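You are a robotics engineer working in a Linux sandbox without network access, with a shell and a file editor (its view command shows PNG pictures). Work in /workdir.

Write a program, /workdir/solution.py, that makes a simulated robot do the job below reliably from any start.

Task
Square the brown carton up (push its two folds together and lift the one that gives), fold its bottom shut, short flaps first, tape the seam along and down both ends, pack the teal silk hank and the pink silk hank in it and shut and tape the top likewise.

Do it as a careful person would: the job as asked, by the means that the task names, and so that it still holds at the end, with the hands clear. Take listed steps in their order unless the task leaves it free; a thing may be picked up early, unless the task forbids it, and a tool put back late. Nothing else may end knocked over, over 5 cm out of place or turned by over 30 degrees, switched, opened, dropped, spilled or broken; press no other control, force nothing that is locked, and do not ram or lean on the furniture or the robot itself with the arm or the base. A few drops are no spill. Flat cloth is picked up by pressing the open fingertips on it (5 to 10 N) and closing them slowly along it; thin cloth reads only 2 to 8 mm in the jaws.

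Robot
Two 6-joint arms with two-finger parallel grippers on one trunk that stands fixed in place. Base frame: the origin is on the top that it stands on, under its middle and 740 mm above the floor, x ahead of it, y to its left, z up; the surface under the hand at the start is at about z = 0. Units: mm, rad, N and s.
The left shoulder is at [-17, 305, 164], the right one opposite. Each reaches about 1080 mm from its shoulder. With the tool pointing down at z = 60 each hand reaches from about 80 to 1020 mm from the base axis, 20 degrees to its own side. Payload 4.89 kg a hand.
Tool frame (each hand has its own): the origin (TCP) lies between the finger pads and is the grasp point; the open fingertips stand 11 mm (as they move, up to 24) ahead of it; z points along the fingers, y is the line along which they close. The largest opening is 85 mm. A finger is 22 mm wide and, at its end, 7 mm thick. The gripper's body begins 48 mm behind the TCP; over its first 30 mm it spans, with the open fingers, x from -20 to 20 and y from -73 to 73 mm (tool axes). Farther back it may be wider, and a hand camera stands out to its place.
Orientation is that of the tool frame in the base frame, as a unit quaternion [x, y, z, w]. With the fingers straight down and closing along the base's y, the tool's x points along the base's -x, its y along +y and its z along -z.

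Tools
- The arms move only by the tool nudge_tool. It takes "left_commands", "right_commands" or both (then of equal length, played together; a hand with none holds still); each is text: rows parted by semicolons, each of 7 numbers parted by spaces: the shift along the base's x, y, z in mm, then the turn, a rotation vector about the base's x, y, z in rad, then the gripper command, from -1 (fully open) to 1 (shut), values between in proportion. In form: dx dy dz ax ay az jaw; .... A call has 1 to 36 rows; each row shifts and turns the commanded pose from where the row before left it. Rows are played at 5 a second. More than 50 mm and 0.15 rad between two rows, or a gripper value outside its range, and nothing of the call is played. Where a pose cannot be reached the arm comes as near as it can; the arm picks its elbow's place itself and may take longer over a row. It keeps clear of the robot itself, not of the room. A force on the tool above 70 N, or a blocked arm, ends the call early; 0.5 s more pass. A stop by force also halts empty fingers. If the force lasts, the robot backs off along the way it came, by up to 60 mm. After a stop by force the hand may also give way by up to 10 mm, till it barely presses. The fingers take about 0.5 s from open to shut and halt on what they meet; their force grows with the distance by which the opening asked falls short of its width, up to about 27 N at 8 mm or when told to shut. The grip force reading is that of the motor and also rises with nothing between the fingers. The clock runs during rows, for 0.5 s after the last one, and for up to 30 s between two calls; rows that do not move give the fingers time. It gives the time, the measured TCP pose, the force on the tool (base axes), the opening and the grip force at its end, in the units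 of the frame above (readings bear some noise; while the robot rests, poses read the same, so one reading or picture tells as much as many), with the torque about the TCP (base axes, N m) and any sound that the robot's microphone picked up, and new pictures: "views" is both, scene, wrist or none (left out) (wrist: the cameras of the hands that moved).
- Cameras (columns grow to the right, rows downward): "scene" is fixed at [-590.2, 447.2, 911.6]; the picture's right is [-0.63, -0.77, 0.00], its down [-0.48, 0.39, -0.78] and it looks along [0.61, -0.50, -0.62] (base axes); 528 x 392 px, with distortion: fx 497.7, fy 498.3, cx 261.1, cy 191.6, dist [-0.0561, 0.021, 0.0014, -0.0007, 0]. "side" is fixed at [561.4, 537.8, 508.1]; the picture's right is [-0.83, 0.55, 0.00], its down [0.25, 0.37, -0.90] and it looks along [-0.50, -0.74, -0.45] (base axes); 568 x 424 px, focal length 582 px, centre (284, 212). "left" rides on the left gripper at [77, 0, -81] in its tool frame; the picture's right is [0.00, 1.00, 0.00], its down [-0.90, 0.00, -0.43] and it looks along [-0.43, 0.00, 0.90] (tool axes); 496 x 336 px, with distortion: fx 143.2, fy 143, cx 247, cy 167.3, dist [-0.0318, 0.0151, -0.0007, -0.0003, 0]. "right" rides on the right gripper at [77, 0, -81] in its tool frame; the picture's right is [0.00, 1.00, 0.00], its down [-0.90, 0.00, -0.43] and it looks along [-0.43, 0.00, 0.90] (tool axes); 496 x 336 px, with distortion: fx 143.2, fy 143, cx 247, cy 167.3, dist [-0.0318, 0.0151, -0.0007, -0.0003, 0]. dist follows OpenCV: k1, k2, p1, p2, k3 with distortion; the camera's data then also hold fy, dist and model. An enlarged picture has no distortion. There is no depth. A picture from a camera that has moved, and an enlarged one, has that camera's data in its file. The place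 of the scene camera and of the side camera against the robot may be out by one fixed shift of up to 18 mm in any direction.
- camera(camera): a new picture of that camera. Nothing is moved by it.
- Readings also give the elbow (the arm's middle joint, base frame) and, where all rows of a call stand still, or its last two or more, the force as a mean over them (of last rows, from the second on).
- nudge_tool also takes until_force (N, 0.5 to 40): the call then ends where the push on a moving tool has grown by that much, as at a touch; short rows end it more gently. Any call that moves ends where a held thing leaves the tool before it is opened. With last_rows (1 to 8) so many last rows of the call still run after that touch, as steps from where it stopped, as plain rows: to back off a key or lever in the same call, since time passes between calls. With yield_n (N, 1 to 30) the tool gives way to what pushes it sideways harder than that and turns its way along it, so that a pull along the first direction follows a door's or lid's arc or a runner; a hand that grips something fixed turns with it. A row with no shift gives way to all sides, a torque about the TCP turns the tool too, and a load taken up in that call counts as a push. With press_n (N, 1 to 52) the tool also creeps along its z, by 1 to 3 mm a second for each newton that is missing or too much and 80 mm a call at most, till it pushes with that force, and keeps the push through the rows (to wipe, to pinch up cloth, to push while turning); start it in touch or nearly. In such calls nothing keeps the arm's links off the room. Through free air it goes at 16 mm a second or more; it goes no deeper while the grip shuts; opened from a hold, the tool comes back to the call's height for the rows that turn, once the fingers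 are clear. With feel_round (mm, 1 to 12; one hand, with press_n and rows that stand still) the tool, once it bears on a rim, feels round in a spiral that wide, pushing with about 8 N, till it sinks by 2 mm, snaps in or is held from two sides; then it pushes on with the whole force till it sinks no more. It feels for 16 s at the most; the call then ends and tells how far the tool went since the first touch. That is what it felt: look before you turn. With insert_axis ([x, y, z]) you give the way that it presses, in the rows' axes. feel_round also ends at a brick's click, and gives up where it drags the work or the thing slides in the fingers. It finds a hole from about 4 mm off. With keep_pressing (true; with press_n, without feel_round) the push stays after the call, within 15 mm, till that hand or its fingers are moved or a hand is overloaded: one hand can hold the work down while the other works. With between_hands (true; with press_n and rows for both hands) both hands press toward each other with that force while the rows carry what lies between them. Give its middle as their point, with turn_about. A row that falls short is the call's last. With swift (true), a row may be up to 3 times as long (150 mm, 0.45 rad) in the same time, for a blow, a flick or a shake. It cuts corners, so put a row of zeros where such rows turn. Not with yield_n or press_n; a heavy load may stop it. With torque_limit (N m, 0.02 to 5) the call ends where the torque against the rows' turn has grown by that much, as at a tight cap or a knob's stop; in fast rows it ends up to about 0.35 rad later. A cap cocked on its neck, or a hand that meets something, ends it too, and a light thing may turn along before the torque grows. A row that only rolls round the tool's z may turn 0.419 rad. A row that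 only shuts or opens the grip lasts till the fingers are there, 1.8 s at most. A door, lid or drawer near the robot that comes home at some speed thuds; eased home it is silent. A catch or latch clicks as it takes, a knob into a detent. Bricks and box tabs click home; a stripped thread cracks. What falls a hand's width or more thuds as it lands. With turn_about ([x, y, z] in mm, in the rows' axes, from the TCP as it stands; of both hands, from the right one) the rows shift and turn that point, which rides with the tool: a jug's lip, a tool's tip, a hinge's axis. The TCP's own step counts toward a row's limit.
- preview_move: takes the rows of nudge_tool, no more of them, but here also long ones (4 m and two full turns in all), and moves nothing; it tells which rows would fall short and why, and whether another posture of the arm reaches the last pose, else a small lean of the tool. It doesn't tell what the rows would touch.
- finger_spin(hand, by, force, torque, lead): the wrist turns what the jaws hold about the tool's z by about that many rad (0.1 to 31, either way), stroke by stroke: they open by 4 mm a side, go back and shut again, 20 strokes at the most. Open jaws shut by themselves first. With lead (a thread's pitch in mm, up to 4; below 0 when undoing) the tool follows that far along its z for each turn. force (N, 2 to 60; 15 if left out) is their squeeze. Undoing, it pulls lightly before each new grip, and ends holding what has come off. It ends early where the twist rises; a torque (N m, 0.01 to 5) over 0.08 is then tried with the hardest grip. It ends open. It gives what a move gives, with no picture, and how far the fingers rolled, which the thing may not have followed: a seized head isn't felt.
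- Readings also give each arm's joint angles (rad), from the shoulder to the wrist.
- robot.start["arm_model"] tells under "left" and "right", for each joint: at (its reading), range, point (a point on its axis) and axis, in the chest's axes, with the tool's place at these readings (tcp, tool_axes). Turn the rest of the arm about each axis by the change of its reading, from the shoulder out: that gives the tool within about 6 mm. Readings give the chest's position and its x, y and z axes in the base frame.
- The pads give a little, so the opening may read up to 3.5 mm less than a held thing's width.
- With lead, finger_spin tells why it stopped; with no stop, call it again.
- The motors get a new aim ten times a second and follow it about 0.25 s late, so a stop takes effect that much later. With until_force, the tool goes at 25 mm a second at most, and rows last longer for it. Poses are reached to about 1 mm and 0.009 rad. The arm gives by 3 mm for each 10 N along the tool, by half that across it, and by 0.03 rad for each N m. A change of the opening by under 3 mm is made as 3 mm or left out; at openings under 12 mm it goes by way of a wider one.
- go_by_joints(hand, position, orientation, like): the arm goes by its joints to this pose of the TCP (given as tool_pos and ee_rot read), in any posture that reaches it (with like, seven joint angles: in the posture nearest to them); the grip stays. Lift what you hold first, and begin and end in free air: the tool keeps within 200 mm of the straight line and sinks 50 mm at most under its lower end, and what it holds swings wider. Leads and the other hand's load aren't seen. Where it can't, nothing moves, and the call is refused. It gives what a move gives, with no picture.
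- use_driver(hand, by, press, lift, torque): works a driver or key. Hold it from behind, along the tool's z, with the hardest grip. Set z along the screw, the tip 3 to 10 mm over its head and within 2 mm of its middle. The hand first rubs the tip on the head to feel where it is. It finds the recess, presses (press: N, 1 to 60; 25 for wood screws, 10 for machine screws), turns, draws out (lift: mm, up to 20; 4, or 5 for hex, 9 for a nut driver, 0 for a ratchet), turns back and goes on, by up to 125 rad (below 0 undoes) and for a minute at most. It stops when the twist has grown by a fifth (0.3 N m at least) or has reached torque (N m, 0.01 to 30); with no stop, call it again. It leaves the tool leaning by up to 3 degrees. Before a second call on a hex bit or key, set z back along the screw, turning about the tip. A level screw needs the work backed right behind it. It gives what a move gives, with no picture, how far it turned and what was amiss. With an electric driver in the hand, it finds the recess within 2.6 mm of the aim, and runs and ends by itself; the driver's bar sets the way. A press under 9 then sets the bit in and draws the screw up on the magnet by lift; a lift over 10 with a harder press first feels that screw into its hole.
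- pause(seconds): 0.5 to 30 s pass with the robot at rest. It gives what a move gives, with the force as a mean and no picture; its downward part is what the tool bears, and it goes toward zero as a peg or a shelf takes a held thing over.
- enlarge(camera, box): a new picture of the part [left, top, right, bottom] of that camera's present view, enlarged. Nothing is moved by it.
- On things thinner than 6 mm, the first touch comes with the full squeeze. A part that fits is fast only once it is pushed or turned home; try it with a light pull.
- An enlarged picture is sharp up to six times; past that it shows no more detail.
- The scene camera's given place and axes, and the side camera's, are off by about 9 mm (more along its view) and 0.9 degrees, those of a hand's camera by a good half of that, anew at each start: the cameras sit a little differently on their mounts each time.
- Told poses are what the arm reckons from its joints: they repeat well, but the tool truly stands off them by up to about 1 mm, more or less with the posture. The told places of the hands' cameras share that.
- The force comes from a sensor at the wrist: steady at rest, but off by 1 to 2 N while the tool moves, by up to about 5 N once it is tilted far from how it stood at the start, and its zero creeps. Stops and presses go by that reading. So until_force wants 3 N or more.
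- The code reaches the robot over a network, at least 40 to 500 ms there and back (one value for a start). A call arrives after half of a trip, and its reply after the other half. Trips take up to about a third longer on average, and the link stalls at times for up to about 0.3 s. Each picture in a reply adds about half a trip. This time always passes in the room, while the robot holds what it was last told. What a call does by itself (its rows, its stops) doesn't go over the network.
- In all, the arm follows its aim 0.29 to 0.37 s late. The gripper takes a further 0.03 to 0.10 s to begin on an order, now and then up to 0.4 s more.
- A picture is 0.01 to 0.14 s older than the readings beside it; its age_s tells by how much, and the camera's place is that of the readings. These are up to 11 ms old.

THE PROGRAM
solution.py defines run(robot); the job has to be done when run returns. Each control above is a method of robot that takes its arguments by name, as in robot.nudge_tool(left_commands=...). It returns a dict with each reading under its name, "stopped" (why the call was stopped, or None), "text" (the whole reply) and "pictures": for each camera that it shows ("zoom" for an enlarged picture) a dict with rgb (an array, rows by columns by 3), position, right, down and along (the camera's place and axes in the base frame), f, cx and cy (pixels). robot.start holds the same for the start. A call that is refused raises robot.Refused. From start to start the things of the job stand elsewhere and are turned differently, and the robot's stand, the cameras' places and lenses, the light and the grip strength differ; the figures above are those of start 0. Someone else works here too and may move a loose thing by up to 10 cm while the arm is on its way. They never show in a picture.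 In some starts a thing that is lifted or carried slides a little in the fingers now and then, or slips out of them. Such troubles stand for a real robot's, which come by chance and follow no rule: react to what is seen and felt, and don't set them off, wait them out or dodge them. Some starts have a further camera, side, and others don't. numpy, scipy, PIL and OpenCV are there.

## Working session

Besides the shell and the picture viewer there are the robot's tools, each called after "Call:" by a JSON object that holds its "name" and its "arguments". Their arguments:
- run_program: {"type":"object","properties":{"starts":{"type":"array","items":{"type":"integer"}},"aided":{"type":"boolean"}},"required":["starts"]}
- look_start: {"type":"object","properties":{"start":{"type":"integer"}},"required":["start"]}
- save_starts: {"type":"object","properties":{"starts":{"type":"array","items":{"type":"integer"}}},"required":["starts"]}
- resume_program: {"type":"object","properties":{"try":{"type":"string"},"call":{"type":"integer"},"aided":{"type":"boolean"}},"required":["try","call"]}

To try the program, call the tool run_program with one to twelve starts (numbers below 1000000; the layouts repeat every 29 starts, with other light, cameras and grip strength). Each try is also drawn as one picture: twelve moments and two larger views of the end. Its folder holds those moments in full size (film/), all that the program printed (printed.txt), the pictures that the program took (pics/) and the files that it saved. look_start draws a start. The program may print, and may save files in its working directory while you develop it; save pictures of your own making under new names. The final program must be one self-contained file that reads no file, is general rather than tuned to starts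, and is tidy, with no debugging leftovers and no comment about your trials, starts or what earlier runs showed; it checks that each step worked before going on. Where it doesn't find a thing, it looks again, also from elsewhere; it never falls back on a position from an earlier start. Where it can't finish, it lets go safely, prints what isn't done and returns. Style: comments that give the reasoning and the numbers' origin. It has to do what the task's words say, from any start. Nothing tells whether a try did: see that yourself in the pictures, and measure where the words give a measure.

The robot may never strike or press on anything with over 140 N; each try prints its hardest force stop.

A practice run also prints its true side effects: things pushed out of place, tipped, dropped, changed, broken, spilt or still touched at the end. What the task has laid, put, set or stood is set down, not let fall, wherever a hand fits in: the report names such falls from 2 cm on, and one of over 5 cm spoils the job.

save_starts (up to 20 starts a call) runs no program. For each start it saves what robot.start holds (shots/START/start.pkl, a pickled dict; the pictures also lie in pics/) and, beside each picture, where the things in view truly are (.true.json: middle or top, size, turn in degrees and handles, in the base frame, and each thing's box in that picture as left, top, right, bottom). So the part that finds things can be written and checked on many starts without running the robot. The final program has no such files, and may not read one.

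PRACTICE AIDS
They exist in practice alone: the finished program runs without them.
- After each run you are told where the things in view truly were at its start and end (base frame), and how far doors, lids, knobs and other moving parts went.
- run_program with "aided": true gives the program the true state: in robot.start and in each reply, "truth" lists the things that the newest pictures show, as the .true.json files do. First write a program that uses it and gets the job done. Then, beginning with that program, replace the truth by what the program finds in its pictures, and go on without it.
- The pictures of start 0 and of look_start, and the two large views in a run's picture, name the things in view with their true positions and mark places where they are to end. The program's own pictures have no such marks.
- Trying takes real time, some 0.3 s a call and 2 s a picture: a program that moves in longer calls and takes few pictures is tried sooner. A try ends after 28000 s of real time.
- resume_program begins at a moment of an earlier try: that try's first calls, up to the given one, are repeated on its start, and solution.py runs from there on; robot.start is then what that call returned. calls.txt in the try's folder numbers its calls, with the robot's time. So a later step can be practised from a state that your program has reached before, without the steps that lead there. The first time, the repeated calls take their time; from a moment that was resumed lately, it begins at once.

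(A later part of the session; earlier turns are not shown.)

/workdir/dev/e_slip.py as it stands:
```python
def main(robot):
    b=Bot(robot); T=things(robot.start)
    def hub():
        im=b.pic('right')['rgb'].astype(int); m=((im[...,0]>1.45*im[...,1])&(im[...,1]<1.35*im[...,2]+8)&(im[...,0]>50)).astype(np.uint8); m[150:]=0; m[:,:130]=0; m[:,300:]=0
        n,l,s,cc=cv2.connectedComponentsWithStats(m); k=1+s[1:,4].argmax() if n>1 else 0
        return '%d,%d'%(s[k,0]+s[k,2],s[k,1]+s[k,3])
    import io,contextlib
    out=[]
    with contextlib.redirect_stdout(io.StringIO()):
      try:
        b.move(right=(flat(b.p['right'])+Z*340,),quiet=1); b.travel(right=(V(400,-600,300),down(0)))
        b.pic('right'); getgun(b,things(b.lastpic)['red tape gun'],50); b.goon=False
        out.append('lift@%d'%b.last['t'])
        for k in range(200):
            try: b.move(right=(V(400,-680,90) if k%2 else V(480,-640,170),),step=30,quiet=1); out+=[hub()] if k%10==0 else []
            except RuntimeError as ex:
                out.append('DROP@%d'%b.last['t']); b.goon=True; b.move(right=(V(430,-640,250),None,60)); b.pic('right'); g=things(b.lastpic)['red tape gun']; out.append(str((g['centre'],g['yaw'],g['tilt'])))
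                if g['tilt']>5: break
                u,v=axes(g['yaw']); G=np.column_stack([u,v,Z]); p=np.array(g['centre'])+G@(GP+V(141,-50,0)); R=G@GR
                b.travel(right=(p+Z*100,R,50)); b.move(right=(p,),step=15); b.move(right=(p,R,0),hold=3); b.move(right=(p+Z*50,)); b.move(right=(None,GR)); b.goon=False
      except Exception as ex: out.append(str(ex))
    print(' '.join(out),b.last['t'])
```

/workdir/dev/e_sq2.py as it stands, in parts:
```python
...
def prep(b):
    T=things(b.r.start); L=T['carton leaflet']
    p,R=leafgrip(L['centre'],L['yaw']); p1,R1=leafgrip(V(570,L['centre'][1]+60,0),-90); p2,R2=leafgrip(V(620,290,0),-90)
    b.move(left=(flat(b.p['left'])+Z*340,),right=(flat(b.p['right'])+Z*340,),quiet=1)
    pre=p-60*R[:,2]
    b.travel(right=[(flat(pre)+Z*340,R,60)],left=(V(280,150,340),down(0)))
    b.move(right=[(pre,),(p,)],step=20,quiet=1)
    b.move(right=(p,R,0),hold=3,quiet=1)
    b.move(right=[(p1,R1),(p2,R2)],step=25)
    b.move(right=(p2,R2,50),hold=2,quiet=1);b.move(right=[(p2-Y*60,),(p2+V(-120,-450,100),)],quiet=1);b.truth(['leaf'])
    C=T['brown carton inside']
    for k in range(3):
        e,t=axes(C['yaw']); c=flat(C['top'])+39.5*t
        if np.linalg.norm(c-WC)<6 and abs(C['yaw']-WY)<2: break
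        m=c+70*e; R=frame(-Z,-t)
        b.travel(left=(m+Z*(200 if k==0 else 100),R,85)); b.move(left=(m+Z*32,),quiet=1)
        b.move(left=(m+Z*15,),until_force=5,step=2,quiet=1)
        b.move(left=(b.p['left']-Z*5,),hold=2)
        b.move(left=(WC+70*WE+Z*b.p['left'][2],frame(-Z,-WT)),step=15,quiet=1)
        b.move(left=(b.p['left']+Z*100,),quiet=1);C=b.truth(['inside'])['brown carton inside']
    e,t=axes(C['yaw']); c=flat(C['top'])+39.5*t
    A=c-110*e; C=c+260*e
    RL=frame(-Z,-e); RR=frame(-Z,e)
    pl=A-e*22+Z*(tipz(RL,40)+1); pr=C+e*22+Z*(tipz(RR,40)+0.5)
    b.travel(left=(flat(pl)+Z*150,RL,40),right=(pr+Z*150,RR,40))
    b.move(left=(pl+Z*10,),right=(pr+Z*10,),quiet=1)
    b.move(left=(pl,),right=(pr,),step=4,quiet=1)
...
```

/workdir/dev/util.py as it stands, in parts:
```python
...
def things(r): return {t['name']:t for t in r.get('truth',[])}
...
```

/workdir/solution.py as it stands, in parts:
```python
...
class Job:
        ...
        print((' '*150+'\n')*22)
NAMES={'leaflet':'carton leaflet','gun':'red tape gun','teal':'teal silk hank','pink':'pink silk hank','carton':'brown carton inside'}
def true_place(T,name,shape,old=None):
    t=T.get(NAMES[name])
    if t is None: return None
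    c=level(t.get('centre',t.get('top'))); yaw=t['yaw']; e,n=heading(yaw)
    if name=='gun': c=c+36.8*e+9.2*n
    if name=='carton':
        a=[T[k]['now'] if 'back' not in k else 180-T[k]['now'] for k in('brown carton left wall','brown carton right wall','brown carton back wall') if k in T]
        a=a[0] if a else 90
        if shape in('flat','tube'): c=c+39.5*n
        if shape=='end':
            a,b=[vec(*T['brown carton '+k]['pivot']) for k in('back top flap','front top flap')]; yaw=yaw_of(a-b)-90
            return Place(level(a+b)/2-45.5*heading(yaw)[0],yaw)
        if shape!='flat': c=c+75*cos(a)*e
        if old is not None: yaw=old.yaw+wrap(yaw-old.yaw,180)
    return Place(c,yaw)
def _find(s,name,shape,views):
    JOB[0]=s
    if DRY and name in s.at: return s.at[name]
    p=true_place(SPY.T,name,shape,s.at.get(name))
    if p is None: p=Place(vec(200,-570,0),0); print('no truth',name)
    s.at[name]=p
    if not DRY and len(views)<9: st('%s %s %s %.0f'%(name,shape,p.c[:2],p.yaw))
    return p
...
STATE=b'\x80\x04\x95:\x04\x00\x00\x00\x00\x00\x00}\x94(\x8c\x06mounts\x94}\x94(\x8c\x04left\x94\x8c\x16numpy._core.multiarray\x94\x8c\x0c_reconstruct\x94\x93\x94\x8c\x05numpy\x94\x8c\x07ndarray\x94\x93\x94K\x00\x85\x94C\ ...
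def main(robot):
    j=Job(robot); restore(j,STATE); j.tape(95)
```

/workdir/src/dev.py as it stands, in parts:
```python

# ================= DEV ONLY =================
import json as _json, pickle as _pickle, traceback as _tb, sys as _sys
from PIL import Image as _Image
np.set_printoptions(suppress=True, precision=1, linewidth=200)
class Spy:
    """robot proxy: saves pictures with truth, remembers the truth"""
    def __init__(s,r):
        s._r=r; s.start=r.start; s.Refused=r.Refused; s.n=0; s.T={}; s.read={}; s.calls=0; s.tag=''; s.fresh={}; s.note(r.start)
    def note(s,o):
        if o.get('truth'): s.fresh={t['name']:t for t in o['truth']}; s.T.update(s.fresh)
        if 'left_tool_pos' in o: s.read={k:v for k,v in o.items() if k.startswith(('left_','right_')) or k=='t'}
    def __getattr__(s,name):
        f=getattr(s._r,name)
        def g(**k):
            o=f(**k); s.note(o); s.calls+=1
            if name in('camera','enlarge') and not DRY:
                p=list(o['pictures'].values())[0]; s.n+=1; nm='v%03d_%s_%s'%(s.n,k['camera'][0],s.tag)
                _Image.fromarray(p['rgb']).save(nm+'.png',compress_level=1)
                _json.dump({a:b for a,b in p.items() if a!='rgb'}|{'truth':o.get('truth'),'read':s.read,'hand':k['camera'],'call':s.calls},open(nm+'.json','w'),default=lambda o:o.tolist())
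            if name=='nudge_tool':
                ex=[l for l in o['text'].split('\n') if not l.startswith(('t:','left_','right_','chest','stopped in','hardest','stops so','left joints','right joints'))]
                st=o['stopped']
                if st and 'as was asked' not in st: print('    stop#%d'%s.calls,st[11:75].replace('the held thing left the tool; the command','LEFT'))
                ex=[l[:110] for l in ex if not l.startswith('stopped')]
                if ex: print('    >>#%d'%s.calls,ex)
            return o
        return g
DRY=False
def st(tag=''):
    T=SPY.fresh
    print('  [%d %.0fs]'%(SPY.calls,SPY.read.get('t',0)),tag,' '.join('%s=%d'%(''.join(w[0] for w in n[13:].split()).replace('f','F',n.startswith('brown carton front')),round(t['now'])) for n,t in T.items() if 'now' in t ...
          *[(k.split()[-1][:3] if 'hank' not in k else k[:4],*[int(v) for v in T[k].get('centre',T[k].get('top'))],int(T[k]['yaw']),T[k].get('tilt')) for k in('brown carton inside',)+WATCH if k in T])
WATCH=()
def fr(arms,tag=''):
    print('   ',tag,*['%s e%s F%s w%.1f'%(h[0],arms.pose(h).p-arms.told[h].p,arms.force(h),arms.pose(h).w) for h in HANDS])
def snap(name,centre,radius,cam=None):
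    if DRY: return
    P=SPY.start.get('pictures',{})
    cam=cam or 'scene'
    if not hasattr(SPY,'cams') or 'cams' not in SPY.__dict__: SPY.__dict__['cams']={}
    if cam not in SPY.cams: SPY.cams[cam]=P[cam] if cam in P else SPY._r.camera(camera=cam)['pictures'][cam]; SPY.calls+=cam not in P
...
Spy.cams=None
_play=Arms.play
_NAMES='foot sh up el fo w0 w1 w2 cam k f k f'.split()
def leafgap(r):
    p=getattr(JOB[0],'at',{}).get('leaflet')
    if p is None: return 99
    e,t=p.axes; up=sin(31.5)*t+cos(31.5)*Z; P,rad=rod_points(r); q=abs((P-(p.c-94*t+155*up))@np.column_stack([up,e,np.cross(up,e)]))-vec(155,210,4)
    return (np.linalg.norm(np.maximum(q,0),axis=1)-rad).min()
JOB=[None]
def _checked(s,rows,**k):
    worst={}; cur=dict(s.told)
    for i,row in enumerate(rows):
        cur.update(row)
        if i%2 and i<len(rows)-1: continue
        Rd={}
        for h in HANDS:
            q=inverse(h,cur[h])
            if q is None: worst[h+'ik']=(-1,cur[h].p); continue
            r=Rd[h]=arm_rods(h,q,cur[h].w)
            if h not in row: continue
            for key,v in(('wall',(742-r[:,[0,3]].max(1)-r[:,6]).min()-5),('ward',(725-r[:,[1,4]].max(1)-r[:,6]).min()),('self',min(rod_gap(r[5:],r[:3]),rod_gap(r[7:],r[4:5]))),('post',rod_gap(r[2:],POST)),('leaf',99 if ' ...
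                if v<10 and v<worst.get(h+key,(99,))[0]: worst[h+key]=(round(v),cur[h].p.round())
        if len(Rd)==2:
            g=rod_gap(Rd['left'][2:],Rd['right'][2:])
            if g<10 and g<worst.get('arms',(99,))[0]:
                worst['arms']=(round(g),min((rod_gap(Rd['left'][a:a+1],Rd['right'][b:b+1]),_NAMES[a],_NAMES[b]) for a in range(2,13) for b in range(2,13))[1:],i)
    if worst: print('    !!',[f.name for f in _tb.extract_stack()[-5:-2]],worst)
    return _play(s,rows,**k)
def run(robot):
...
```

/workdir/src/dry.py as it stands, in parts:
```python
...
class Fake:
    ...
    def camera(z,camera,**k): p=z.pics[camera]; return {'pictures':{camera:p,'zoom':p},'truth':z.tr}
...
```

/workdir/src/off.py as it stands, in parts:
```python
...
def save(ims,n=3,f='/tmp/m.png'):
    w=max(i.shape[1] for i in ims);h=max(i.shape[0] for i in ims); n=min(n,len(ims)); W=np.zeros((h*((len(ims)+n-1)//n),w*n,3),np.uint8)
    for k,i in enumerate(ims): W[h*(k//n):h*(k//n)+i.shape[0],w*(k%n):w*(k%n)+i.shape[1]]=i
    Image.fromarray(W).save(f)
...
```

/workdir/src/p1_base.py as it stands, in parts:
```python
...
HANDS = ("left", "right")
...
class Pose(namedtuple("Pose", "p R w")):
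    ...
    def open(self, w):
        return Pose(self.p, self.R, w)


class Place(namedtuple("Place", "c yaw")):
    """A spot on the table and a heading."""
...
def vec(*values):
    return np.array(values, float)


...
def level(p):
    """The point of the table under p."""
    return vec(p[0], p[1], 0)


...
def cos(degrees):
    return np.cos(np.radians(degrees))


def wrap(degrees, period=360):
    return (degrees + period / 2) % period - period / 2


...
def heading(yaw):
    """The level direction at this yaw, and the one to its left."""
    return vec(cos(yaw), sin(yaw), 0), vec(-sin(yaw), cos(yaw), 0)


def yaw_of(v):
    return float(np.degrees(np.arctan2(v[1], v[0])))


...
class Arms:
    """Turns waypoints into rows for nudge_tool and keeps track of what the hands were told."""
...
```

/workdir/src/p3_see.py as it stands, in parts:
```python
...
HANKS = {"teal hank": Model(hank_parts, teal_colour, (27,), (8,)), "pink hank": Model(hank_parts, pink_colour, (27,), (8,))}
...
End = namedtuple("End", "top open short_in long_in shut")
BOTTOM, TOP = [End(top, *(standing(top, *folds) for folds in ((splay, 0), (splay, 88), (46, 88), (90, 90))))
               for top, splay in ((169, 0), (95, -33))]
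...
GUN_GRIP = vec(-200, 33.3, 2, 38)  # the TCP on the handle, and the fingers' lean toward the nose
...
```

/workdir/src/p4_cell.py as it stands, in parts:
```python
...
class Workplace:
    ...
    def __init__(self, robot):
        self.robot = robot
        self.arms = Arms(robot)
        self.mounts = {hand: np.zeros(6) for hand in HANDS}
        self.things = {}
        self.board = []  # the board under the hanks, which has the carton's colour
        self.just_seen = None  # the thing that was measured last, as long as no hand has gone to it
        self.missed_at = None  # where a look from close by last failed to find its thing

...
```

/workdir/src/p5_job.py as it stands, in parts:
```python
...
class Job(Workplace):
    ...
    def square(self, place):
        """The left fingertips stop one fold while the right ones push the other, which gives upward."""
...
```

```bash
        def held(k, rise, gap):
            spot = place.toward(BENCH, k)
            middle = spot.c + (rise + before * cos(90 * k) + after * sin(90 * k)) * Z
            return clamp(middle, -spot.axes[1], HALF_WIDTH + gap, 45 - 90 * k)

        self.approach("carton", *held(0, 40, 40), 280)
        arms.move(*held(0, 0, 12))
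        arms.move(*held(0, 0, -4), step=4, rest=2)
        self.expect("carton", BENCH, shape)
        arms.queue(*pairs(held(k, 8, -4) for k in np.linspace(0, 1, 19)), step=20)
        arms.move(*held(1, 0, -4), step=3, rest=1)
        arms.move(*held(1, 0, 6), step=3)
        arms.move(*held(1, 20, 40))

    # ---- Taping

    def seal(self, end):
        """Shuts and tapes one end. A strip that came out short or was broken off gets a whole one over it."""
        if self.things["carton"].model is end.shut and self.look("carton", *end[1:]).model is end.shut and self.is_taped(end):
            return True
        if self.drag_gun(GUN_READY, 30) and self.fold_flaps(end) and self.centre_carton(end.top - 47):
            self.tape(end)
        return False

    def tape(self, end):
        arms, top = self.arms, end.top
        c, (e, t) = self.at("carton").c, self.at("carton").axes
        grip = GUN_GRIP

        def across_seam(rise, w=64):
            R = leaning(e, 30, -e)
            return Pose(c - 20 * e + (top + rise) * Z - R @ vec(11, 0, tip_length(64)), R, w)

        def beside_seam(rise, w=80):
            R = leaning(-t, 25, t)
            return Pose(c + 64 * t + (top + rise) * Z - R @ vec(11, 0, tip_length(80)), R, w)

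        def roller(s, z, tilt):
            """The roller's middle s along the seam from the carton's middle and z over it, and the gun
            tilted back from upright. Its radius is 12.5, so it meets the end walls at 126.5."""
            nose, back = e * sin(tilt) - Z * cos(tilt), Z * sin(tilt) + e * cos(tilt)
            axes = np.column_stack([nose, back, np.cross(nose, back)])
            return Pose(c - s * e + (top + z) * Z + axes @ grip[:3], axes @ leaning(X, grip[3], X), 0)

        def rolling(*spots):
            return [roller(*spot) for spot in spots]

        # The left hand holds both long flaps down with 15 N, which also keeps the carton from sliding.
        lying = gun_grip(self.at("gun"), grip, 50)
        self.approach("gun", across_seam(70), lying.by(70 * Z), top + 120, ["right"], 8)
        arms.move([across_seam(50), across_seam(-10)], lying, step=8, rest=1)
        arms.move(right=lying.open(0), rest=2)
        with self.carrying("right", "gun", 12, lying):
            arms.move(right=[lying.by(45 * Z).open(0), roller(-150, 130 - top, 5).by(-120 * t), roller(-138, -57, 5)], **FAST)
            grip = grip_on_gun(self.view("right"))
            # The gun gives 1.65 mm a newton across its nose and 0.45 along it, so these numbers press
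            # with 5 N on the walls and 6 to 9 N on the flaps. The roller hops round the corners.
            arms.heard = ""
            arms.queue(right=rolling((-128, -57, 5), (-117, -57, 5)), step=10, rest=1)
            arms.queue(right=roller(-117, -4, 5), step=11)
            arms.queue(right=rolling((-124, 4, 5), (-120, 18, 5), (-104, 18, 5), (-102, 9, 5)), rest=1)
            arms.queue(right=roller(-30, 9, 5), step=19)
            # Now the roller keeps the flaps down, and the left hand gets out of its way.
            arms.queue([across_seam(0, 85), across_seam(45, 85)], **FAST)
            arms.queue([across_seam(60, 85).by(100 * t), beside_seam(30).by(30 * t)], between=arms.by_joints, **FAST)
            arms.move([beside_seam(8), beside_seam(-2), beside_seam(-10)], step=40)
            self.expect("carton", model=end.shut)
            grip = grip_on_gun(self.view("right"))
            arms.queue(right=rolling((10, 8.5, 20), (50, 6.5, 40), (95, 4.5, 54), (112, 4.5, 54)), step=20, swing=0.145)
            arms.queue(right=rolling((134, 5, 54), (134, -16, 54), (122, -16, 54)), step=12, rest=1)
            arms.queue(right=roller(122, -57, 54), step=11)
            arms.queue(right=roller(123.5, -57, 36), swing=0.07, rest=1)  # righting the gun brings the blade onto the tape
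            lying = gun_grip(GUN_READY, grip, 0)
            arms.queue(right=rolling((136, -57, 36), (136, 30, 25)) + [roller(60, 40, 20).by(-100 * t), lying.by(60 * Z)], **FAST)
            arms.queue(right=lying.by(18 * Z))
            arms.move(right=lying, step=6, rest=1)
        self.expect("gun", GUN_READY)
        arms.move(right=lying.open(45), rest=2)
        arms.move(beside_seam(100, 85).by(30 * t), lying.open(45).by(120 * Z))

    def is_taped(self, end):
        """Whether orange tape covers the seam from end to end and 40 mm down both end walls."""
        c, (e, t) = self.at("carton").c + end.top * Z, self.at("carton").axes
        # Each camera looks back at an end wall; the far one keeps its housing 20 mm off the room's wall.
        outs = (-200, min(160, TABLE_MAX[0] - 125 - c[0]))
        self.over(*[Pose(c + out * e + 70 * Z, frame(-Z, out * e), 85) for out in outs], end.top + 100)
        share = []
        for hand, outward in zip(HANDS, (-e, e)):
            edge = c + HALF_LENGTH * outward
            view = self.view(hand, edge - 20 * outward, 130)
            share += [taped_share(view, edge - 6 * outward, c, t), taped_share(view, edge - 10 * Z, edge - 40 * Z, t)]
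        print('   taped', share)
        return min(share) > 0.9

    # ---- Packing

    def pack(self, name, offset):
        """Lays a hank across the carton, offset from its middle, where the short flaps will clear it."""
        arms = self.arms
        box = self.look("carton", TOP.open).place
        place, _, (z,) = self.look(name, HANKS[name])
        goal = Place(box.c + offset * box.axes[0], box.yaw + 90)
        if norm(place.c - goal.c) < 12 and abs(wrap(place.yaw - goal.yaw, 180)) < 8:
            return True
        styles = [(side, pitch, roll) for roll in (0, 12, -12, 24, -24) for pitch in (10, 18, 3) for side in (1, -1)]
        style = self.roomiest("left", styles, lambda style: [hank_grip(place, height, *style, 72) for height in (z, 130, 240)])
        side = self.roomiest("left", (1, -1), lambda side: [hank_grip(goal, height, side, style[1], 0, 48) for height in (27, 240)])
        self.approach(name, hank_grip(place, z + 80, *style, 72), REST["right"], 250, ["left"], 6)
        lying = hank_grip(place, z, *style, 72)
        arms.move(lying, step=15)
        arms.move(lying.open(0), rest=1)
        with self.carrying("left", name, 20, lying):
            arms.queue(hank_grip(place, 215, *style, 0), **FAST)  # 25 mm over the flaps
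            arms.queue(hank_grip(goal, 215, side, style[1], 0, 0), rest=1, between=arms.by_joints, **FAST)
            arms.queue(hank_grip(goal, 45, side, style[1], 0, 0))
            arms.move(hank_grip(goal, 28, side, style[1], 0, 0), step=6)
        self.expect(name, goal)
        arms.move(arms.told["left"].open(55).by(2 * unit(goal.c - box.c)), rest=2)
        arms.move(arms.told["left"].at_height(250), step=20)
        return False

    # ---- When something goes wrong

    @contextmanager
    def carrying(self, hand, name, least_opening, source):
        """Watches that the thing stays in the fingers. On other trouble it is taken back to its source."""
        arms = self.arms
        arms.least_opening[hand] = least_opening
        try:
            arms.check_loads()
            yield
        except Dropped:
            self.expect(name, Place(level(arms.told[hand].p), self.at(name).yaw))
            raise
        except Trouble:
            self.over(**{hand: source.by(30 * Z).open(0)}, height=420)
            arms.move(**{hand: source.open(0)}, step=5, until_force=8)
            arms.move(**{hand: arms.told[hand].open(source.w)}, rest=2)
            raise
        finally:
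            arms.least_opening.pop(hand, None)

    def back_off(self):
        """Draws both hands back along their fingers and up, clear of whatever they touch."""
        arms = self.arms
        self.just_seen, arms.rows = None, []
        arms.adopt(HANDS)
        for hand in HANDS:
            pose = arms.told[hand]
            with suppress(Trouble):
                arms.move(**{hand: pose.by(30 * unit(Z - pose.R[:, 2]))}, step=10)

    def complete(self, step, *arguments):
        """Repeats a step until it finds its work done; gives up on the sixth trouble."""
        troubles = 0
        for _ in range(24):
            try:
                if step(*arguments):
                    return
            except (Trouble, self.robot.Refused) as trouble:
                self.back_off()
                troubles += 1
                if troubles == 6:
                    raise Trouble(trouble) from None
        raise Trouble("it would not come right")


def run(robot):
    job = Job(robot)
    work = [("find the things", job.survey),
            ("move the leaflet aside", job.slide_leaflet, LEAFLET_PARK),
            ("square the carton up", job.open_carton),
            ("fold the bottom shut", job.fold_flaps, BOTTOM),
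            ("tape the bottom", job.seal, BOTTOM),
            ("turn the carton over", job.turn_over),
            ("pack the teal hank", job.pack, "teal hank", 29),
            ("pack the pink hank", job.pack, "pink hank", -29),
            ("fold the top shut", job.fold_flaps, TOP),
            ("tape the top", job.seal, TOP)]
    tidying = [("put the gun back", lambda: job.drag_gun(job.home["gun"], 16)),
               ("move the carton aside", job.slide_carton_aside),
               ("put the leaflet back", lambda: job.slide_leaflet(job.home["leaflet"]))]
    for number, (what, *step) in enumerate(work + tidying):
        try:
            job.complete(*step)
        except Trouble as trouble:
            print(f"Could not {what}: {trouble}. Not done:", ", ".join(entry[0] for entry in (work + tidying)[number:]))
            break
    with suppress(Trouble):
        job.over(**REST)
E
sed -i 's/^from collections import namedtuple/from collections import namedtuple\nfrom contextlib import contextmanager, suppress/' p1_base.py
cat >> p3_see.py <<'E'


# ---- Laid tape

def taped_share(view, start, stop, across):
    """What share of a line on the carton has tape on it and 10 mm to either side. Tape is more
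    vivid than the card beside it, in the light as in the shade."""
    line = np.linspace(start, stop, 16)[:, None]
    vivid = cv2.GaussianBlur(sum(hues(view)), (0, 0), 1.5)
    left, right, beside = (np.median(sample(vivid, view.project(line + np.outer(offsets, across))), axis=1)
                           for offsets in (range(4, 15), range(-14, -3), (*range(-60, -44), *range(45, 61))))
    print('     vivid', (np.minimum(left, right) - beside).round(2).tolist()[::3])
    return np.mean(np.minimum(left, right) - beside > 0.05)
E
sed -i "s/'p3_see','p4_job'/'p3_see','p4_cell','p5_job'/" off.py
```

```text
(no output)
```

```bash
cd /workdir/src; cp dev.py /workdir/dev/dev_old.py; cp dev2.py /workdir/dev/dev2_old.py; python3 - <<'E'
s=open('dev.py').read()
chk=s[s.index("_play=Arms.play"):s.index("def run(robot)")]
chk=chk.replace("p=getattr(JOB[0],'at',{}).get('leaflet')\n    if p is None: return 99","if 'leaflet' not in JOB[0].things: return 99\n    p=JOB[0].at('leaflet')").replace("def _checked(s,rows,**k):\n","def _checked(s,**k):\n    rows=s.rows\n").replace("_play(s,rows,**k)","_play(s,**k)")
open('dev.py','w').write('''

# ================= DEV ONLY =================
import json as _json, pickle as _pickle, traceback as _tb, sys as _sys
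from PIL import Image as _Image
np.set_printoptions(suppress=True, precision=1, linewidth=200)
DRY=False; STATE=None; STOP=99; LOG=[]
def log(*a): LOG.append(' '.join(map(str,a)))
def say(*a): log(*a); print(*a)
def caller():
    return '/'.join('%s:%d'%(f.name,f.lineno) for f in _tb.extract_stack() if f.name in vars(Job) and f.name!='complete')[-40:]
class Spy:
    def __init__(s,r):
        s._r=r; s.start=dict(r.start); s.Refused=r.Refused; s.n=0; s.T={}; s.read={}; s.calls=0; s.tag=''; s.fresh={}; s.note(r.start)
        s.start['pictures']={h:{'rgb':np.zeros((336,496,3)),'f':143} for h in HANDS}|(s.start.get('pictures') or {})
    def note(s,o):
        if o.get('truth'): s.fresh={t['name']:t for t in o['truth']}; s.T.update(s.fresh)
        if 'left_tool_pos' in o: s.read={k:v for k,v in o.items() if k.startswith(('left_','right_')) or k=='t'}
    def __getattr__(s,name):
        f=getattr(s._r,name)
        def g(**k):
            o=f(**k); s.note(o); s.calls+=1
            if name in('camera','enlarge') and not DRY:
                p=list(o['pictures'].values())[0]; nm='v%03d_%s_%s'%(s.calls,k['camera'][0],s.tag)
                _Image.fromarray(p['rgb']).save(nm+'.png',compress_level=1)
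                _json.dump({a:b for a,b in p.items() if a!='rgb'}|{'truth':o.get('truth'),'read':s.read,'hand':k['camera'],'call':s.calls},open(nm+'.json','w'),default=lambda o:o.tolist())
            if name=='nudge_tool':
                ex=[l[:110] for l in o['text'].split('\\n') if not l.startswith(('t:','left_','right_','chest','stopped','hardest','stops so','left joints','right joints'))]
                stop=(o['stopped'] or '')[11:75].replace('the held thing left the tool; the command','LEFT')
                log('#%d %.1f'%(s.calls,o['t']),caller(),*['%s%s w%.0f'%(h[0],np.array(o[h+'_wrist_force']),o[h+'_gripper_width']) for h in HANDS if h+'_commands' in k],stop,*ex)
                ex=[l for l in ex if re.sub('heard: |rip|snap|, ','',l)]
                if ex or stop and 'as was asked' not in o['stopped'] and 'LEFT' not in stop: print('    >>#%d'%s.calls,caller(),stop,ex)
            return o
        return g
def flaps(T=None):
    return ' '.join('%s=%d'%(''.join(w[0] for w in n[13:].split()).replace('f','F',n.startswith('brown carton front')),round(t['now'])) for n,t in sorted((T or SPY.T).items()) if 'now' in t and abs(t['now'])>1.5 and abs(t['now']-90)>1.5 and n[13:] not in('back wall','right wall'))
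def snap(name,centre,radius,cam='scene'):
    if DRY: return
    SPY.tag='scene'; c=SPY.camera(camera=cam)['pictures'][cam]; d=np.asarray(centre,float)-c['position']; z=d@c['along']
    u=c['cx']+c['f']*(d@c['right'])/z; v=c['cy']+c['f']*(d@c['down'])/z; r=c['f']*radius/z; H,W=c['rgb'].shape[:2]
    SPY.tag=name; SPY.enlarge(camera=cam,box=[int(b) for b in(max(0,u-r*1.3),max(0,v-r),min(W,u+r*1.3),min(H,v+r))])
'''+chk+'''_run=run
def main(robot): _run(robot)
def run(robot):
    global SPY,DRY
    DRY=type(robot).__name__=='Fake'
    if DRY: Arms.play=_checked
    SPY=Spy(robot)
    try: main(SPY); say('END %d %.0fs'%(SPY.calls,SPY.read['t']),flaps())
    except Exception as e: say('EXC',repr(e)[:200],[(f.name,f.lineno) for f in _tb.extract_tb(e.__traceback__)][3:],[f.line[:130] for f in _tb.extract_tb(e.__traceback__) if f.name not in('move','play','travel','rows','_checked')][-1])
    finally:
        if not DRY: _pickle.dump((SPY.read,SPY.T),open('last.pkl','wb')); _pickle.dump(FINDS,open('finds.pkl','wb'))
        open('log.txt','w').write('\\n'.join(LOG)+'\\n')
        print((' '*150+'\\n')*22)
''')
E
cat > dev2.py <<'E'
NAMES={'leaflet':'carton leaflet','gun':'red tape gun','teal hank':'teal silk hank','pink hank':'pink silk hank','carton':'brown carton inside'}
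MODELS={k:v for k,v in list(globals().items()) if isinstance(v,Model)}|HANKS|{n+'.'+f:getattr(e,f) for n,e in(('BOTTOM',BOTTOM),('TOP',TOP)) for f in End._fields[1:]}
def mname(m): return next(k for k,v in MODELS.items() if v.parts is m.parts and v.colour is m.colour and v.spread==m.spread)
def true_place(T,name,shape,old=None):
    t=T.get(NAMES[name])
    if shape=='ON_END':
        if not all('brown carton '+k in T for k in('back top flap','front top flap')): return None
        a,b=[vec(*T['brown carton '+k]['pivot']) for k in('back top flap','front top flap')]; yaw=yaw_of(a-b)-90
        return Place(level(a+b)/2-45.5*heading(yaw)[0],yaw)
    if t is None: return None
    c=level(t.get('centre',t.get('top'))); yaw=t['yaw']; e,n=heading(yaw)
    if name=='gun': c=c+36.8*e+9.2*n
    if name=='carton':
        a=[T[k]['now'] if 'back' not in k else 180-T[k]['now'] for k in('brown carton left wall','brown carton right wall','brown carton back wall') if k in T]
        a=a[0] if a else 90
        if shape in('FLAT','TUBE'): c=c+39.5*n
        if shape!='FLAT': c=c+75*cos(a)*e
    if old is not None and name!='gun': yaw=old.yaw+wrap(yaw-old.yaw,180)
    return Place(c,yaw)
def dump(j):
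    return _pickle.dumps({k:v for k,v in vars(j).items() if k not in('robot','arms','things','home','missed_at')}|{'things':{n:(tuple(t.place),mname(t.model),t.own) for n,t in j.things.items()},'home':{n:tuple(p) for n,p in getattr(j,'home',{}).items()}})
def restore(j,b):
    d=_pickle.loads(b); vars(j).update(d); j.things={n:Thing(Place(*p),MODELS[m],o) for n,(p,m,o) in d['things'].items()}; j.home={n:Place(*p) for n,p in d['home'].items()}
_locate=locate; FITS=[]
def locate(*a):
    f=_locate(*a); FITS.append((f,a[1])); return f
def verdict(name,T):
    f,m=max(FITS,key=lambda e:e[0].merit); p=Place(level(f.numbers),f.numbers[2]); tp=true_place(T,name,mname(m),p)
    err=np.r_[(p.c-tp.c)[:2],wrap(p.yaw-tp.yaw)] if tp else np.zeros(3)
    return '%s %s err%s s%.2f d%.1f %s'%(mname(m),f.numbers.round().astype(int).tolist(),err.round(1).tolist() if tp else '?',f.share,f.doubt,flaps(T) if name=='carton' else ''),f,err
#HOOKS
FINDS=[]; _find=Job.find
def _f(s,name,views,models,anywhere=True):
    if DRY:
        t=s.things[name]
        return t if hasattr(s,'home') else t._replace(place=true_place(SPY.T,name,'FLAT') or Place(vec(200,-570,0),0))
    FITS.clear(); FINDS.append((name,[v.call for v in views],[(mname(m),m.own) for m in models],anywhere,dump(s))); r=_find(s,name,views,models,anywhere)
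    T={}; [T.update(v.truth) for v in views]; text,f,err=verdict(name,T)
    (say if r is None or anywhere and (abs(err).max()>4 or f.share<.7) else log)('  %s#%d'%('look' if anywhere else 'near',SPY.calls),'' if r else 'NONE',text)
    return r
Job.find=_f
_view=Job.view
def _v(s,*a):
    f=_sys._getframe(1); SPY.tag=f.f_locals.get('name',f.f_code.co_name).split()[0]; v=_view(s,*a); v.call=SPY.calls; v.truth=SPY.fresh; return v
Job.view=_v
_cm=camera_mounts
camera_mounts=lambda v:_cm(v) if not DRY else {h:np.zeros(6) for h in HANDS}
_gg=grip_on_gun
def grip_on_gun(v):
    if DRY: return GUN_GRIP
    g=_gg(v); (say if abs(g-GUN_GRIP).max()>3 else log)('  grip#%d'%SPY.calls,g); return g
_ts=taped_share
taped_share=lambda *a:1 if DRY else _ts(*a)
_complete=Job.complete; STEP=[0]
def _c(s,step,*a):
    JOB[0]=s; n=STEP[0]; STEP[0]+=1
    if STATE and n<STATE[0] or n>=STOP: return
    if STATE and n==STATE[0]: SPY.calls=STATE[1]; restore(s,STATE[2])
    def wrapped(*a):
        if not DRY: open('state_%d.txt'%SPY.calls,'w').write(repr((n,SPY.calls,dump(s))))
        try: return step(*a)
        except Trouble as t: say('  TROUBLE#%d'%SPY.calls,repr(t)[:120],[(f.name,f.lineno) for f in _tb.extract_tb(t.__traceback__) if f.name in vars(Job)]); raise
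    say('%d:%s#%d'%(n,step.__name__,SPY.calls)); _complete(s,wrapped,*a)
Job.complete=_c
E
cat > e.py <<'E'
E
sed -i "s/if 'until_force' in k else rows/if k.get('until_force',99)<10 else rows/; s/'as was asked' if 'until_force' in k/'as was asked' if k.get('until_force',99)<10/" dry.py
cat > show <<'E'
#!/bin/bash
cd /workdir; n=${1:-$(ls runs | sort -V | tail -1 | cut -c1-3)}
for d in runs/$n*; do echo "== $d"; grep -v '^ *$' $d/printed.txt | cut -c1-${W:-170} | sed -z -E 's/\n([0-9]+:[a-z<])/ \1/g; s/([0-9]+):[a-z_<>]+#/\1#/g'; done; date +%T
E
./mk; time ./dr 4
```

```text
0:survey#1
1:slide_leaflet#19
2:open_carton#35
    !! ['wrapped', 'open_carton', 'square'] {'rightself': (7, array([ 438., -147.,  138.]))}
    !! ['wrapped', 'open_carton', 'square'] {'rightself': (7, array([ 435., -136.,  129.]))}
    !! ['wrapped', 'open_carton', 'square'] {'rightself': (7, array([ 433., -133.,  127.]))}
3:fold_flaps#109
4:seal#129
   taped [1, 1, 1, 1]
5:turn_over#170
6:pack#204
7:pack#222
8:fold_flaps#243
9:seal#267
   taped [1, 1, 1, 1]
10:<lambda>#295
11:slide_carton_aside#312
12:<lambda>#329
END 346 641s 
dry done
real	0m14.074s
user	0m12.980s
sys	0m1.294s
```

```bash
cd /workdir/src; cat > drall <<'E'
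#!/bin/bash
cd /workdir/src; seq 0 28 | OMP_NUM_THREADS=1 xargs -P2 -I{} sh -c "./dr {} | grep -vE '^[0-9]+:|taped|^END|dry done|square.*rightself.: .[4-9]' | sed \"s/^ */{} /; s/'//g; s/array//g; s/wrapped, //\" | head -6"
E
chmod +x drall; ./drall
```

```text
24 !! [look, two_views, over] {rightpost: (6, ([ 222., -545.,  371.]))}
```

Call:
{"name": "run_program", "arguments": {"starts": [4,2,7,11], "aided": true}}

```text
start 4: the program ran to its end; ended at 1040 s after 569 calls; force stops 0; side effects: none; picture: runs/061_start4/film.png
truly, at the start (base frame, mm): brown carton middle [168.0, -131.0, 2.0], turned -111.0 degrees; teal silk hank middle [232.0, 165.0, 27.0], turned -63.0 degrees; brown carton inside top [131.0, -117.0, 79.0], turned -111.0 degrees; pink silk hank middle [156.0, 126.0, 27.0], turned -63.0 degrees; carton leaflet middle [503.0, -190.0, 133.0], turned -106.0 degrees; blue towel middle [290.0, 366.0, 26.0], its own corners [[234.0, 280.0, 9.0], [267.0, 335.0, 1.0], [325.0, 450.0, 1.0], [230.0, 330.0, 14.0]], 16% lying open; brown carton back top flap middle [192.0, -301.0, 11.0], turned to 0.0 degrees (shut 90.0, open 0.0); brown carton front top flap middle [246.0, -161.0, 2.0], turned to 0.0 degrees (shut 90.0, open 0.0); brown carton left top flap middle [255.0, -127.0, 8.0], turned to 0.0 degrees (shut 90.0, open 0.0)
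truly, at the end (base frame, mm): brown carton middle [233.0, -197.0, 47.0], turned 180.0 degrees; teal silk hank middle [264.0, -120.0, 28.0], turned -90.0 degrees; brown carton inside top [233.0, -121.0, 8.0], turned 180.0 degrees; pink silk hank middle [203.0, -119.0, 27.0], turned -90.0 degrees; carton leaflet middle [506.0, -191.0, 133.0], turned -106.0 degrees; blue towel middle [290.0, 369.0, 22.0], its own corners [[233.0, 279.0, 9.0], [267.0, 335.0, 1.0], [324.0, 448.0, 1.0], [227.0, 344.0, 1.0]], 18% lying open; brown carton left top flap middle [306.0, -121.0, 89.0], turned to 90.0 degrees (shut 90.0, open 0.0); order board middle [194.0, 145.0, 3.0], turned -153.0 degrees; brown carton left wall middle [344.0, -121.0, 47.0], turned to 89.5 degrees (shut 90.0, open 0.0); brown carton front top flap middle [233.0, -159.0, 93.0], turned to 90.3 degrees (shut 90.0, open 0.0)
truly, parts that move: brown carton back top flap turns from 90 (shut) to 0 (open) degrees: 0 at the start, -64.3 to 90.3 on the way, 90.3 at the end; brown carton front top flap turns from 90 (shut) to 0 (open) degrees: 0 at the start, -69.3 to 90.3 on the way, 90.3 at the end; brown carton left top flap turns from 90 (shut) to 0 (open) degrees: 0 at the start, 0 to 157.3 on the way, 90 at the end; brown carton back wall turns from 90 (shut) to 0 (open) degrees: 178 at the start, 45 to 178 on the way, 90.5 at the end; brown carton left wall turns from 90 (shut) to 0 (open) degrees: 2 at the start, 2 to 135 on the way, 89.5 at the end; brown carton back bottom flap turns from 90 (shut) to 0 (open) degrees: 0 at the start, 0 to 90.3 on the way, 90 at the end; brown carton front bottom flap turns from 90 (shut) to 0 (open) degrees: 0 at the start, 0 to 90.3 on the way, 90 at the end; brown carton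 left bottom flap turns from 90 (shut) to 0 (open) degrees: 0 at the start, 0 to 160.2 on the way, 89.7 at the end

start 2: the program ran to its end; ended at 884 s after 411 calls; force stops 0; side effects: none; picture: runs/061_start2/film.png
truly, at the start (base frame, mm): brown carton middle [163.0, -174.0, 2.0], turned -84.0 degrees; teal silk hank middle [243.0, 109.0, 27.0], turned -79.0 degrees; brown carton inside top [124.0, -178.0, 79.0], turned -84.0 degrees; pink silk hank middle [159.0, 92.0, 27.0], turned -79.0 degrees; carton leaflet middle [494.0, -242.0, 133.0], turned -99.0 degrees; red tape gun middle [183.0, -546.0, 29.0], turned -2.0 degrees; brown carton back top flap middle [262.0, -314.0, 11.0], turned to 0.0 degrees (shut 90.0, open 0.0); brown carton back wall middle [179.0, -323.0, 11.0], turned to 178.0 degrees (shut 90.0, open 0.0)
truly, at the end (base frame, mm): brown carton middle [459.0, -73.0, 122.0], turned 2.0 degrees; teal silk hank middle [243.0, 109.0, 27.0], turned -79.0 degrees; brown carton inside top [456.0, 4.0, 161.0], turned 2.0 degrees; pink silk hank middle [159.0, 92.0, 27.0], turned -79.0 degrees; brown carton back bottom flap middle [457.0, 43.0, 167.0], turned to 90.3 degrees (shut 90.0, open 0.0); brown carton back wall middle [456.0, 81.0, 122.0], turned to 91.0 degrees (shut 90.0, open 0.0); brown carton left bottom flap middle [384.0, 1.0, 163.0], turned to 90.0 degrees (shut 90.0, open 0.0); blue towel middle [290.0, 366.0, 26.0], its own corners [[234.0, 280.0, 9.0], [267.0, 335.0, 1.0], [325.0, 450.0, 1.0], [230.0, 330.0, 14.0]], 16% lying open; brown carton left wall middle [346.0, 1.0, 122.0], turned to 89.0 degrees (shut 90.0, open 0.0); carton leaflet middle [626.0, 325.0, 133.0], turned -91.0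 degrees; brown carton right bottom flap middle [531.0, 7.0, 163.0], turned to 90.0 degrees (shut 90.0, open 0.0); brown carton front bottom flap middle [457.0, -35.0, 167.0], turned to 90.3 degrees (shut 90.0, open 0.0); brown carton back top flap middle [456.0, 80.0, 38.0], turned to 0.7 degrees (shut 90.0, open 0.0); brown carton right wall middle [569.0, 8.0, 122.0], turned to 89.0 degrees (shut 90.0, open 0.0); brown carton left top flap middle [346.0, 1.0, 42.0], turned to 0.2 degrees (shut 90.0, open 0.0); red tape gun middle [623.0, -77.0, 49.0], turned -78.0 degrees
truly, parts that move: brown carton back top flap turns from 90 (shut) to 0 (open) degrees: 0 at the start, -0.3 to 0.8 on the way, 0.7 at the end; brown carton back wall turns from 90 (shut) to 0 (open) degrees: 178 at the start, 45.1 to 178 on the way, 91 at the end; brown carton back bottom flap turns from 90 (shut) to 0 (open) degrees: 0 at the start, 0 to 90.3 on the way, 90.3 at the end; brown carton front top flap turns from 90 (shut) to 0 (open) degrees: 0 at the start, -0.1 to 1.5 on the way, 0.9 at the end; brown carton left top flap turns from 90 (shut) to 0 (open) degrees: 0 at the start, 0 to 0.3 on the way, 0.2 at the end; brown carton left wall turns from 90 (shut) to 0 (open) degrees: 2 at the start, 2 to 134.9 on the way, 89 at the end; brown carton left bottom flap turns from 90 (shut) to 0 (open) degrees: 0 at the start, 0 to 158.5 on the way, 90 at the end; brown carton front bottom flap turns from 90 (shut) to 0 (open) degrees: 0 at the start, 0 to 90.3 on the way, 90.3 at the end

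start 7: the program ran to its end; ended at 755 s after 449 calls; force stops 0; side effects: none; picture: runs/061_start7/film.png
truly, at the start (base frame, mm): brown carton middle [147.0, -193.0, 2.0], turned -121.0 degrees; teal silk hank middle [204.0, 212.0, 27.0], turned -11.0 degrees; brown carton inside top [113.0, -173.0, 79.0], turned -121.0 degrees; pink silk hank middle [188.0, 128.0, 27.0], turned -11.0 degrees; carton leaflet middle [459.0, -284.0, 133.0], turned -87.0 degrees; brown carton left top flap middle [234.0, -205.0, 8.0], turned to 0.0 degrees (shut 90.0, open 0.0); brown carton front top flap middle [219.0, -237.0, 2.0], turned to 0.0 degrees (shut 90.0, open 0.0)
truly, at the end (base frame, mm): brown carton middle [462.0, -35.0, 47.0], turned 179.0 degrees; teal silk hank middle [490.0, 45.0, 27.0], turned -90.0 degrees; brown carton inside top [463.0, 42.0, 8.0], turned 179.0 degrees; pink silk hank middle [188.0, 128.0, 27.0], turned -11.0 degrees; brown carton back top flap middle [462.0, 138.0, 126.0], turned to -30.4 degrees (shut 90.0, open 0.0); brown carton right top flap middle [350.0, 43.0, 127.0], turned to 0.0 degrees (shut 90.0, open 0.0); red tape gun middle [498.0, -420.0, 29.0], turned -70.0 degrees; blue towel middle [291.0, 369.0, 22.0], its own corners [[233.0, 279.0, 9.0], [267.0, 335.0, 1.0], [325.0, 448.0, 1.0], [227.0, 345.0, 1.0]], 18% lying open; brown carton back wall middle [462.0, 119.0, 47.0], turned to 90.7 degrees (shut 90.0, open 0.0); carton leaflet middle [624.0, 329.0, 133.0], turned -90.0 degrees; brown carton left top flap middle [574.0, 41.0, 127.0], turned to 0.3 degrees (shut 90.0, open 0.0); brown carton right wall middle [350.0, 43.0, 47.0], turned to 89.3 degrees (shut 90.0, open 0.0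); brown carton front top flap middle [462.0, -56.0, 125.0], turned to -33.7 degrees (shut 90.0, open 0.0); order board middle [196.0, 170.0, 3.0], turned -101.0 degrees; brown carton back bottom flap middle [462.0, 81.0, 2.0], turned to 90.1 degrees (shut 90.0, open 0.0); brown carton right bottom flap middle [388.0, 43.0, 6.0], turned to 89.9 degrees (shut 90.0, open 0.0)
truly, parts that move: brown carton left top flap turns from 90 (shut) to 0 (open) degrees: 0 at the start, 0 to 0.3 on the way, 0.3 at the end; brown carton front top flap turns from 90 (shut) to 0 (open) degrees: 0 at the start, -69.5 to 0.7 on the way, -33.7 at the end; brown carton back top flap turns from 90 (shut) to 0 (open) degrees: 0 at the start, -64.4 to 1.2 on the way, -30.4 at the end; brown carton back wall turns from 90 (shut) to 0 (open) degrees: 178 at the start, 45.2 to 178 on the way, 90.7 at the end; brown carton left wall turns from 90 (shut) to 0 (open) degrees: 2 at the start, 2 to 134.8 on the way, 89.3 at the end; brown carton left bottom flap turns from 90 (shut) to 0 (open) degrees: 0 at the start, 0 to 163.8 on the way, 89.9 at the end; brown carton front bottom flap turns from 90 (shut) to 0 (open) degrees: 0 at the start, 0 to 90.3 on the way, 90.2 at the end; brown carton back bottom flap turns from 90 (shut) to 0 (open) degrees: 0 at the start, 0 to 90.3 on the way, 90.1 at the end

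start 11: the program ran to its end; ended at 1162 s after 551 calls; force stops 0; side effects: none; picture: runs/061_start11/film.png
truly, at the start (base frame, mm): brown carton middle [182.0, -116.0, 2.0], turned -78.0 degrees; teal silk hank middle [189.0, 113.0, 27.0], turned 152.0 degrees; brown carton inside top [143.0, -124.0, 79.0], turned -78.0 degrees; pink silk hank middle [228.0, 190.0, 27.0], turned 152.0 degrees; carton leaflet middle [481.0, -208.0, 133.0], turned -87.0 degrees; blue towel middle [290.0, 366.0, 26.0], its own corners [[234.0, 280.0, 9.0], [267.0, 335.0, 1.0], [325.0, 450.0, 1.0], [230.0, 330.0, 14.0]], 16% lying open; brown carton back top flap middle [296.0, -244.0, 11.0], turned to 0.0 degrees (shut 90.0, open 0.0); brown carton right top flap middle [299.0, -279.0, 4.0], turned to -0.0 degrees (shut 90.0, open 0.0); order board middle [209.0, 151.0, 3.0], turned 62.0 degrees
truly, at the end (base frame, mm): brown carton middle [205.0, -187.0, 47.0], turned -179.0 degrees; teal silk hank middle [235.0, -109.0, 28.0], turned -89.0 degrees; brown carton inside top [205.0, -110.0, 8.0], turned -179.0 degrees; pink silk hank middle [174.0, -108.0, 28.0], turned 91.0 degrees; carton leaflet middle [482.0, -207.0, 133.0], turned -88.0 degrees; blue towel middle [291.0, 369.0, 22.0], its own corners [[233.0, 279.0, 9.0], [267.0, 335.0, 1.0], [324.0, 448.0, 1.0], [227.0, 344.0, 1.0]], 18% lying open; order board middle [208.0, 151.0, 3.0], turned 62.0 degrees
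truly, parts that move: brown carton back top flap turns from 90 (shut) to 0 (open) degrees: 0 at the start, -70.5 to 90.3 on the way, 90.3 at the end; brown carton right top flap turns from 90 (shut) to 0 (open) degrees: -0 at the start, -0 to 159.2 on the way, 90 at the end; brown carton right wall turns from 90 (shut) to 0 (open) degrees: 2 at the start, 2 to 134.8 on the way, 89.5 at the end; brown carton back wall turns from 90 (shut) to 0 (open) degrees: 178 at the start, 45.2 to 178 on the way, 90.5 at the end; brown carton right bottom flap turns from 90 (shut) to 0 (open) degrees: -0 at the start, -0 to 163.2 on the way, 89.7 at the end; brown carton back bottom flap turns from 90 (shut) to 0 (open) degrees: 0 at the start, 0 to 90.3 on the way, 90 at the end; brown carton left top flap turns from 90 (shut) to 0 (open) degrees: 0 at the start, 0 to 160.6 on the way, 90 at the end; brown carton front top flap turns from 90 (shut) to 0 (open) degrees: 0 at the start, -67.2 to 90.3 on the way, 90.3 at the end
```

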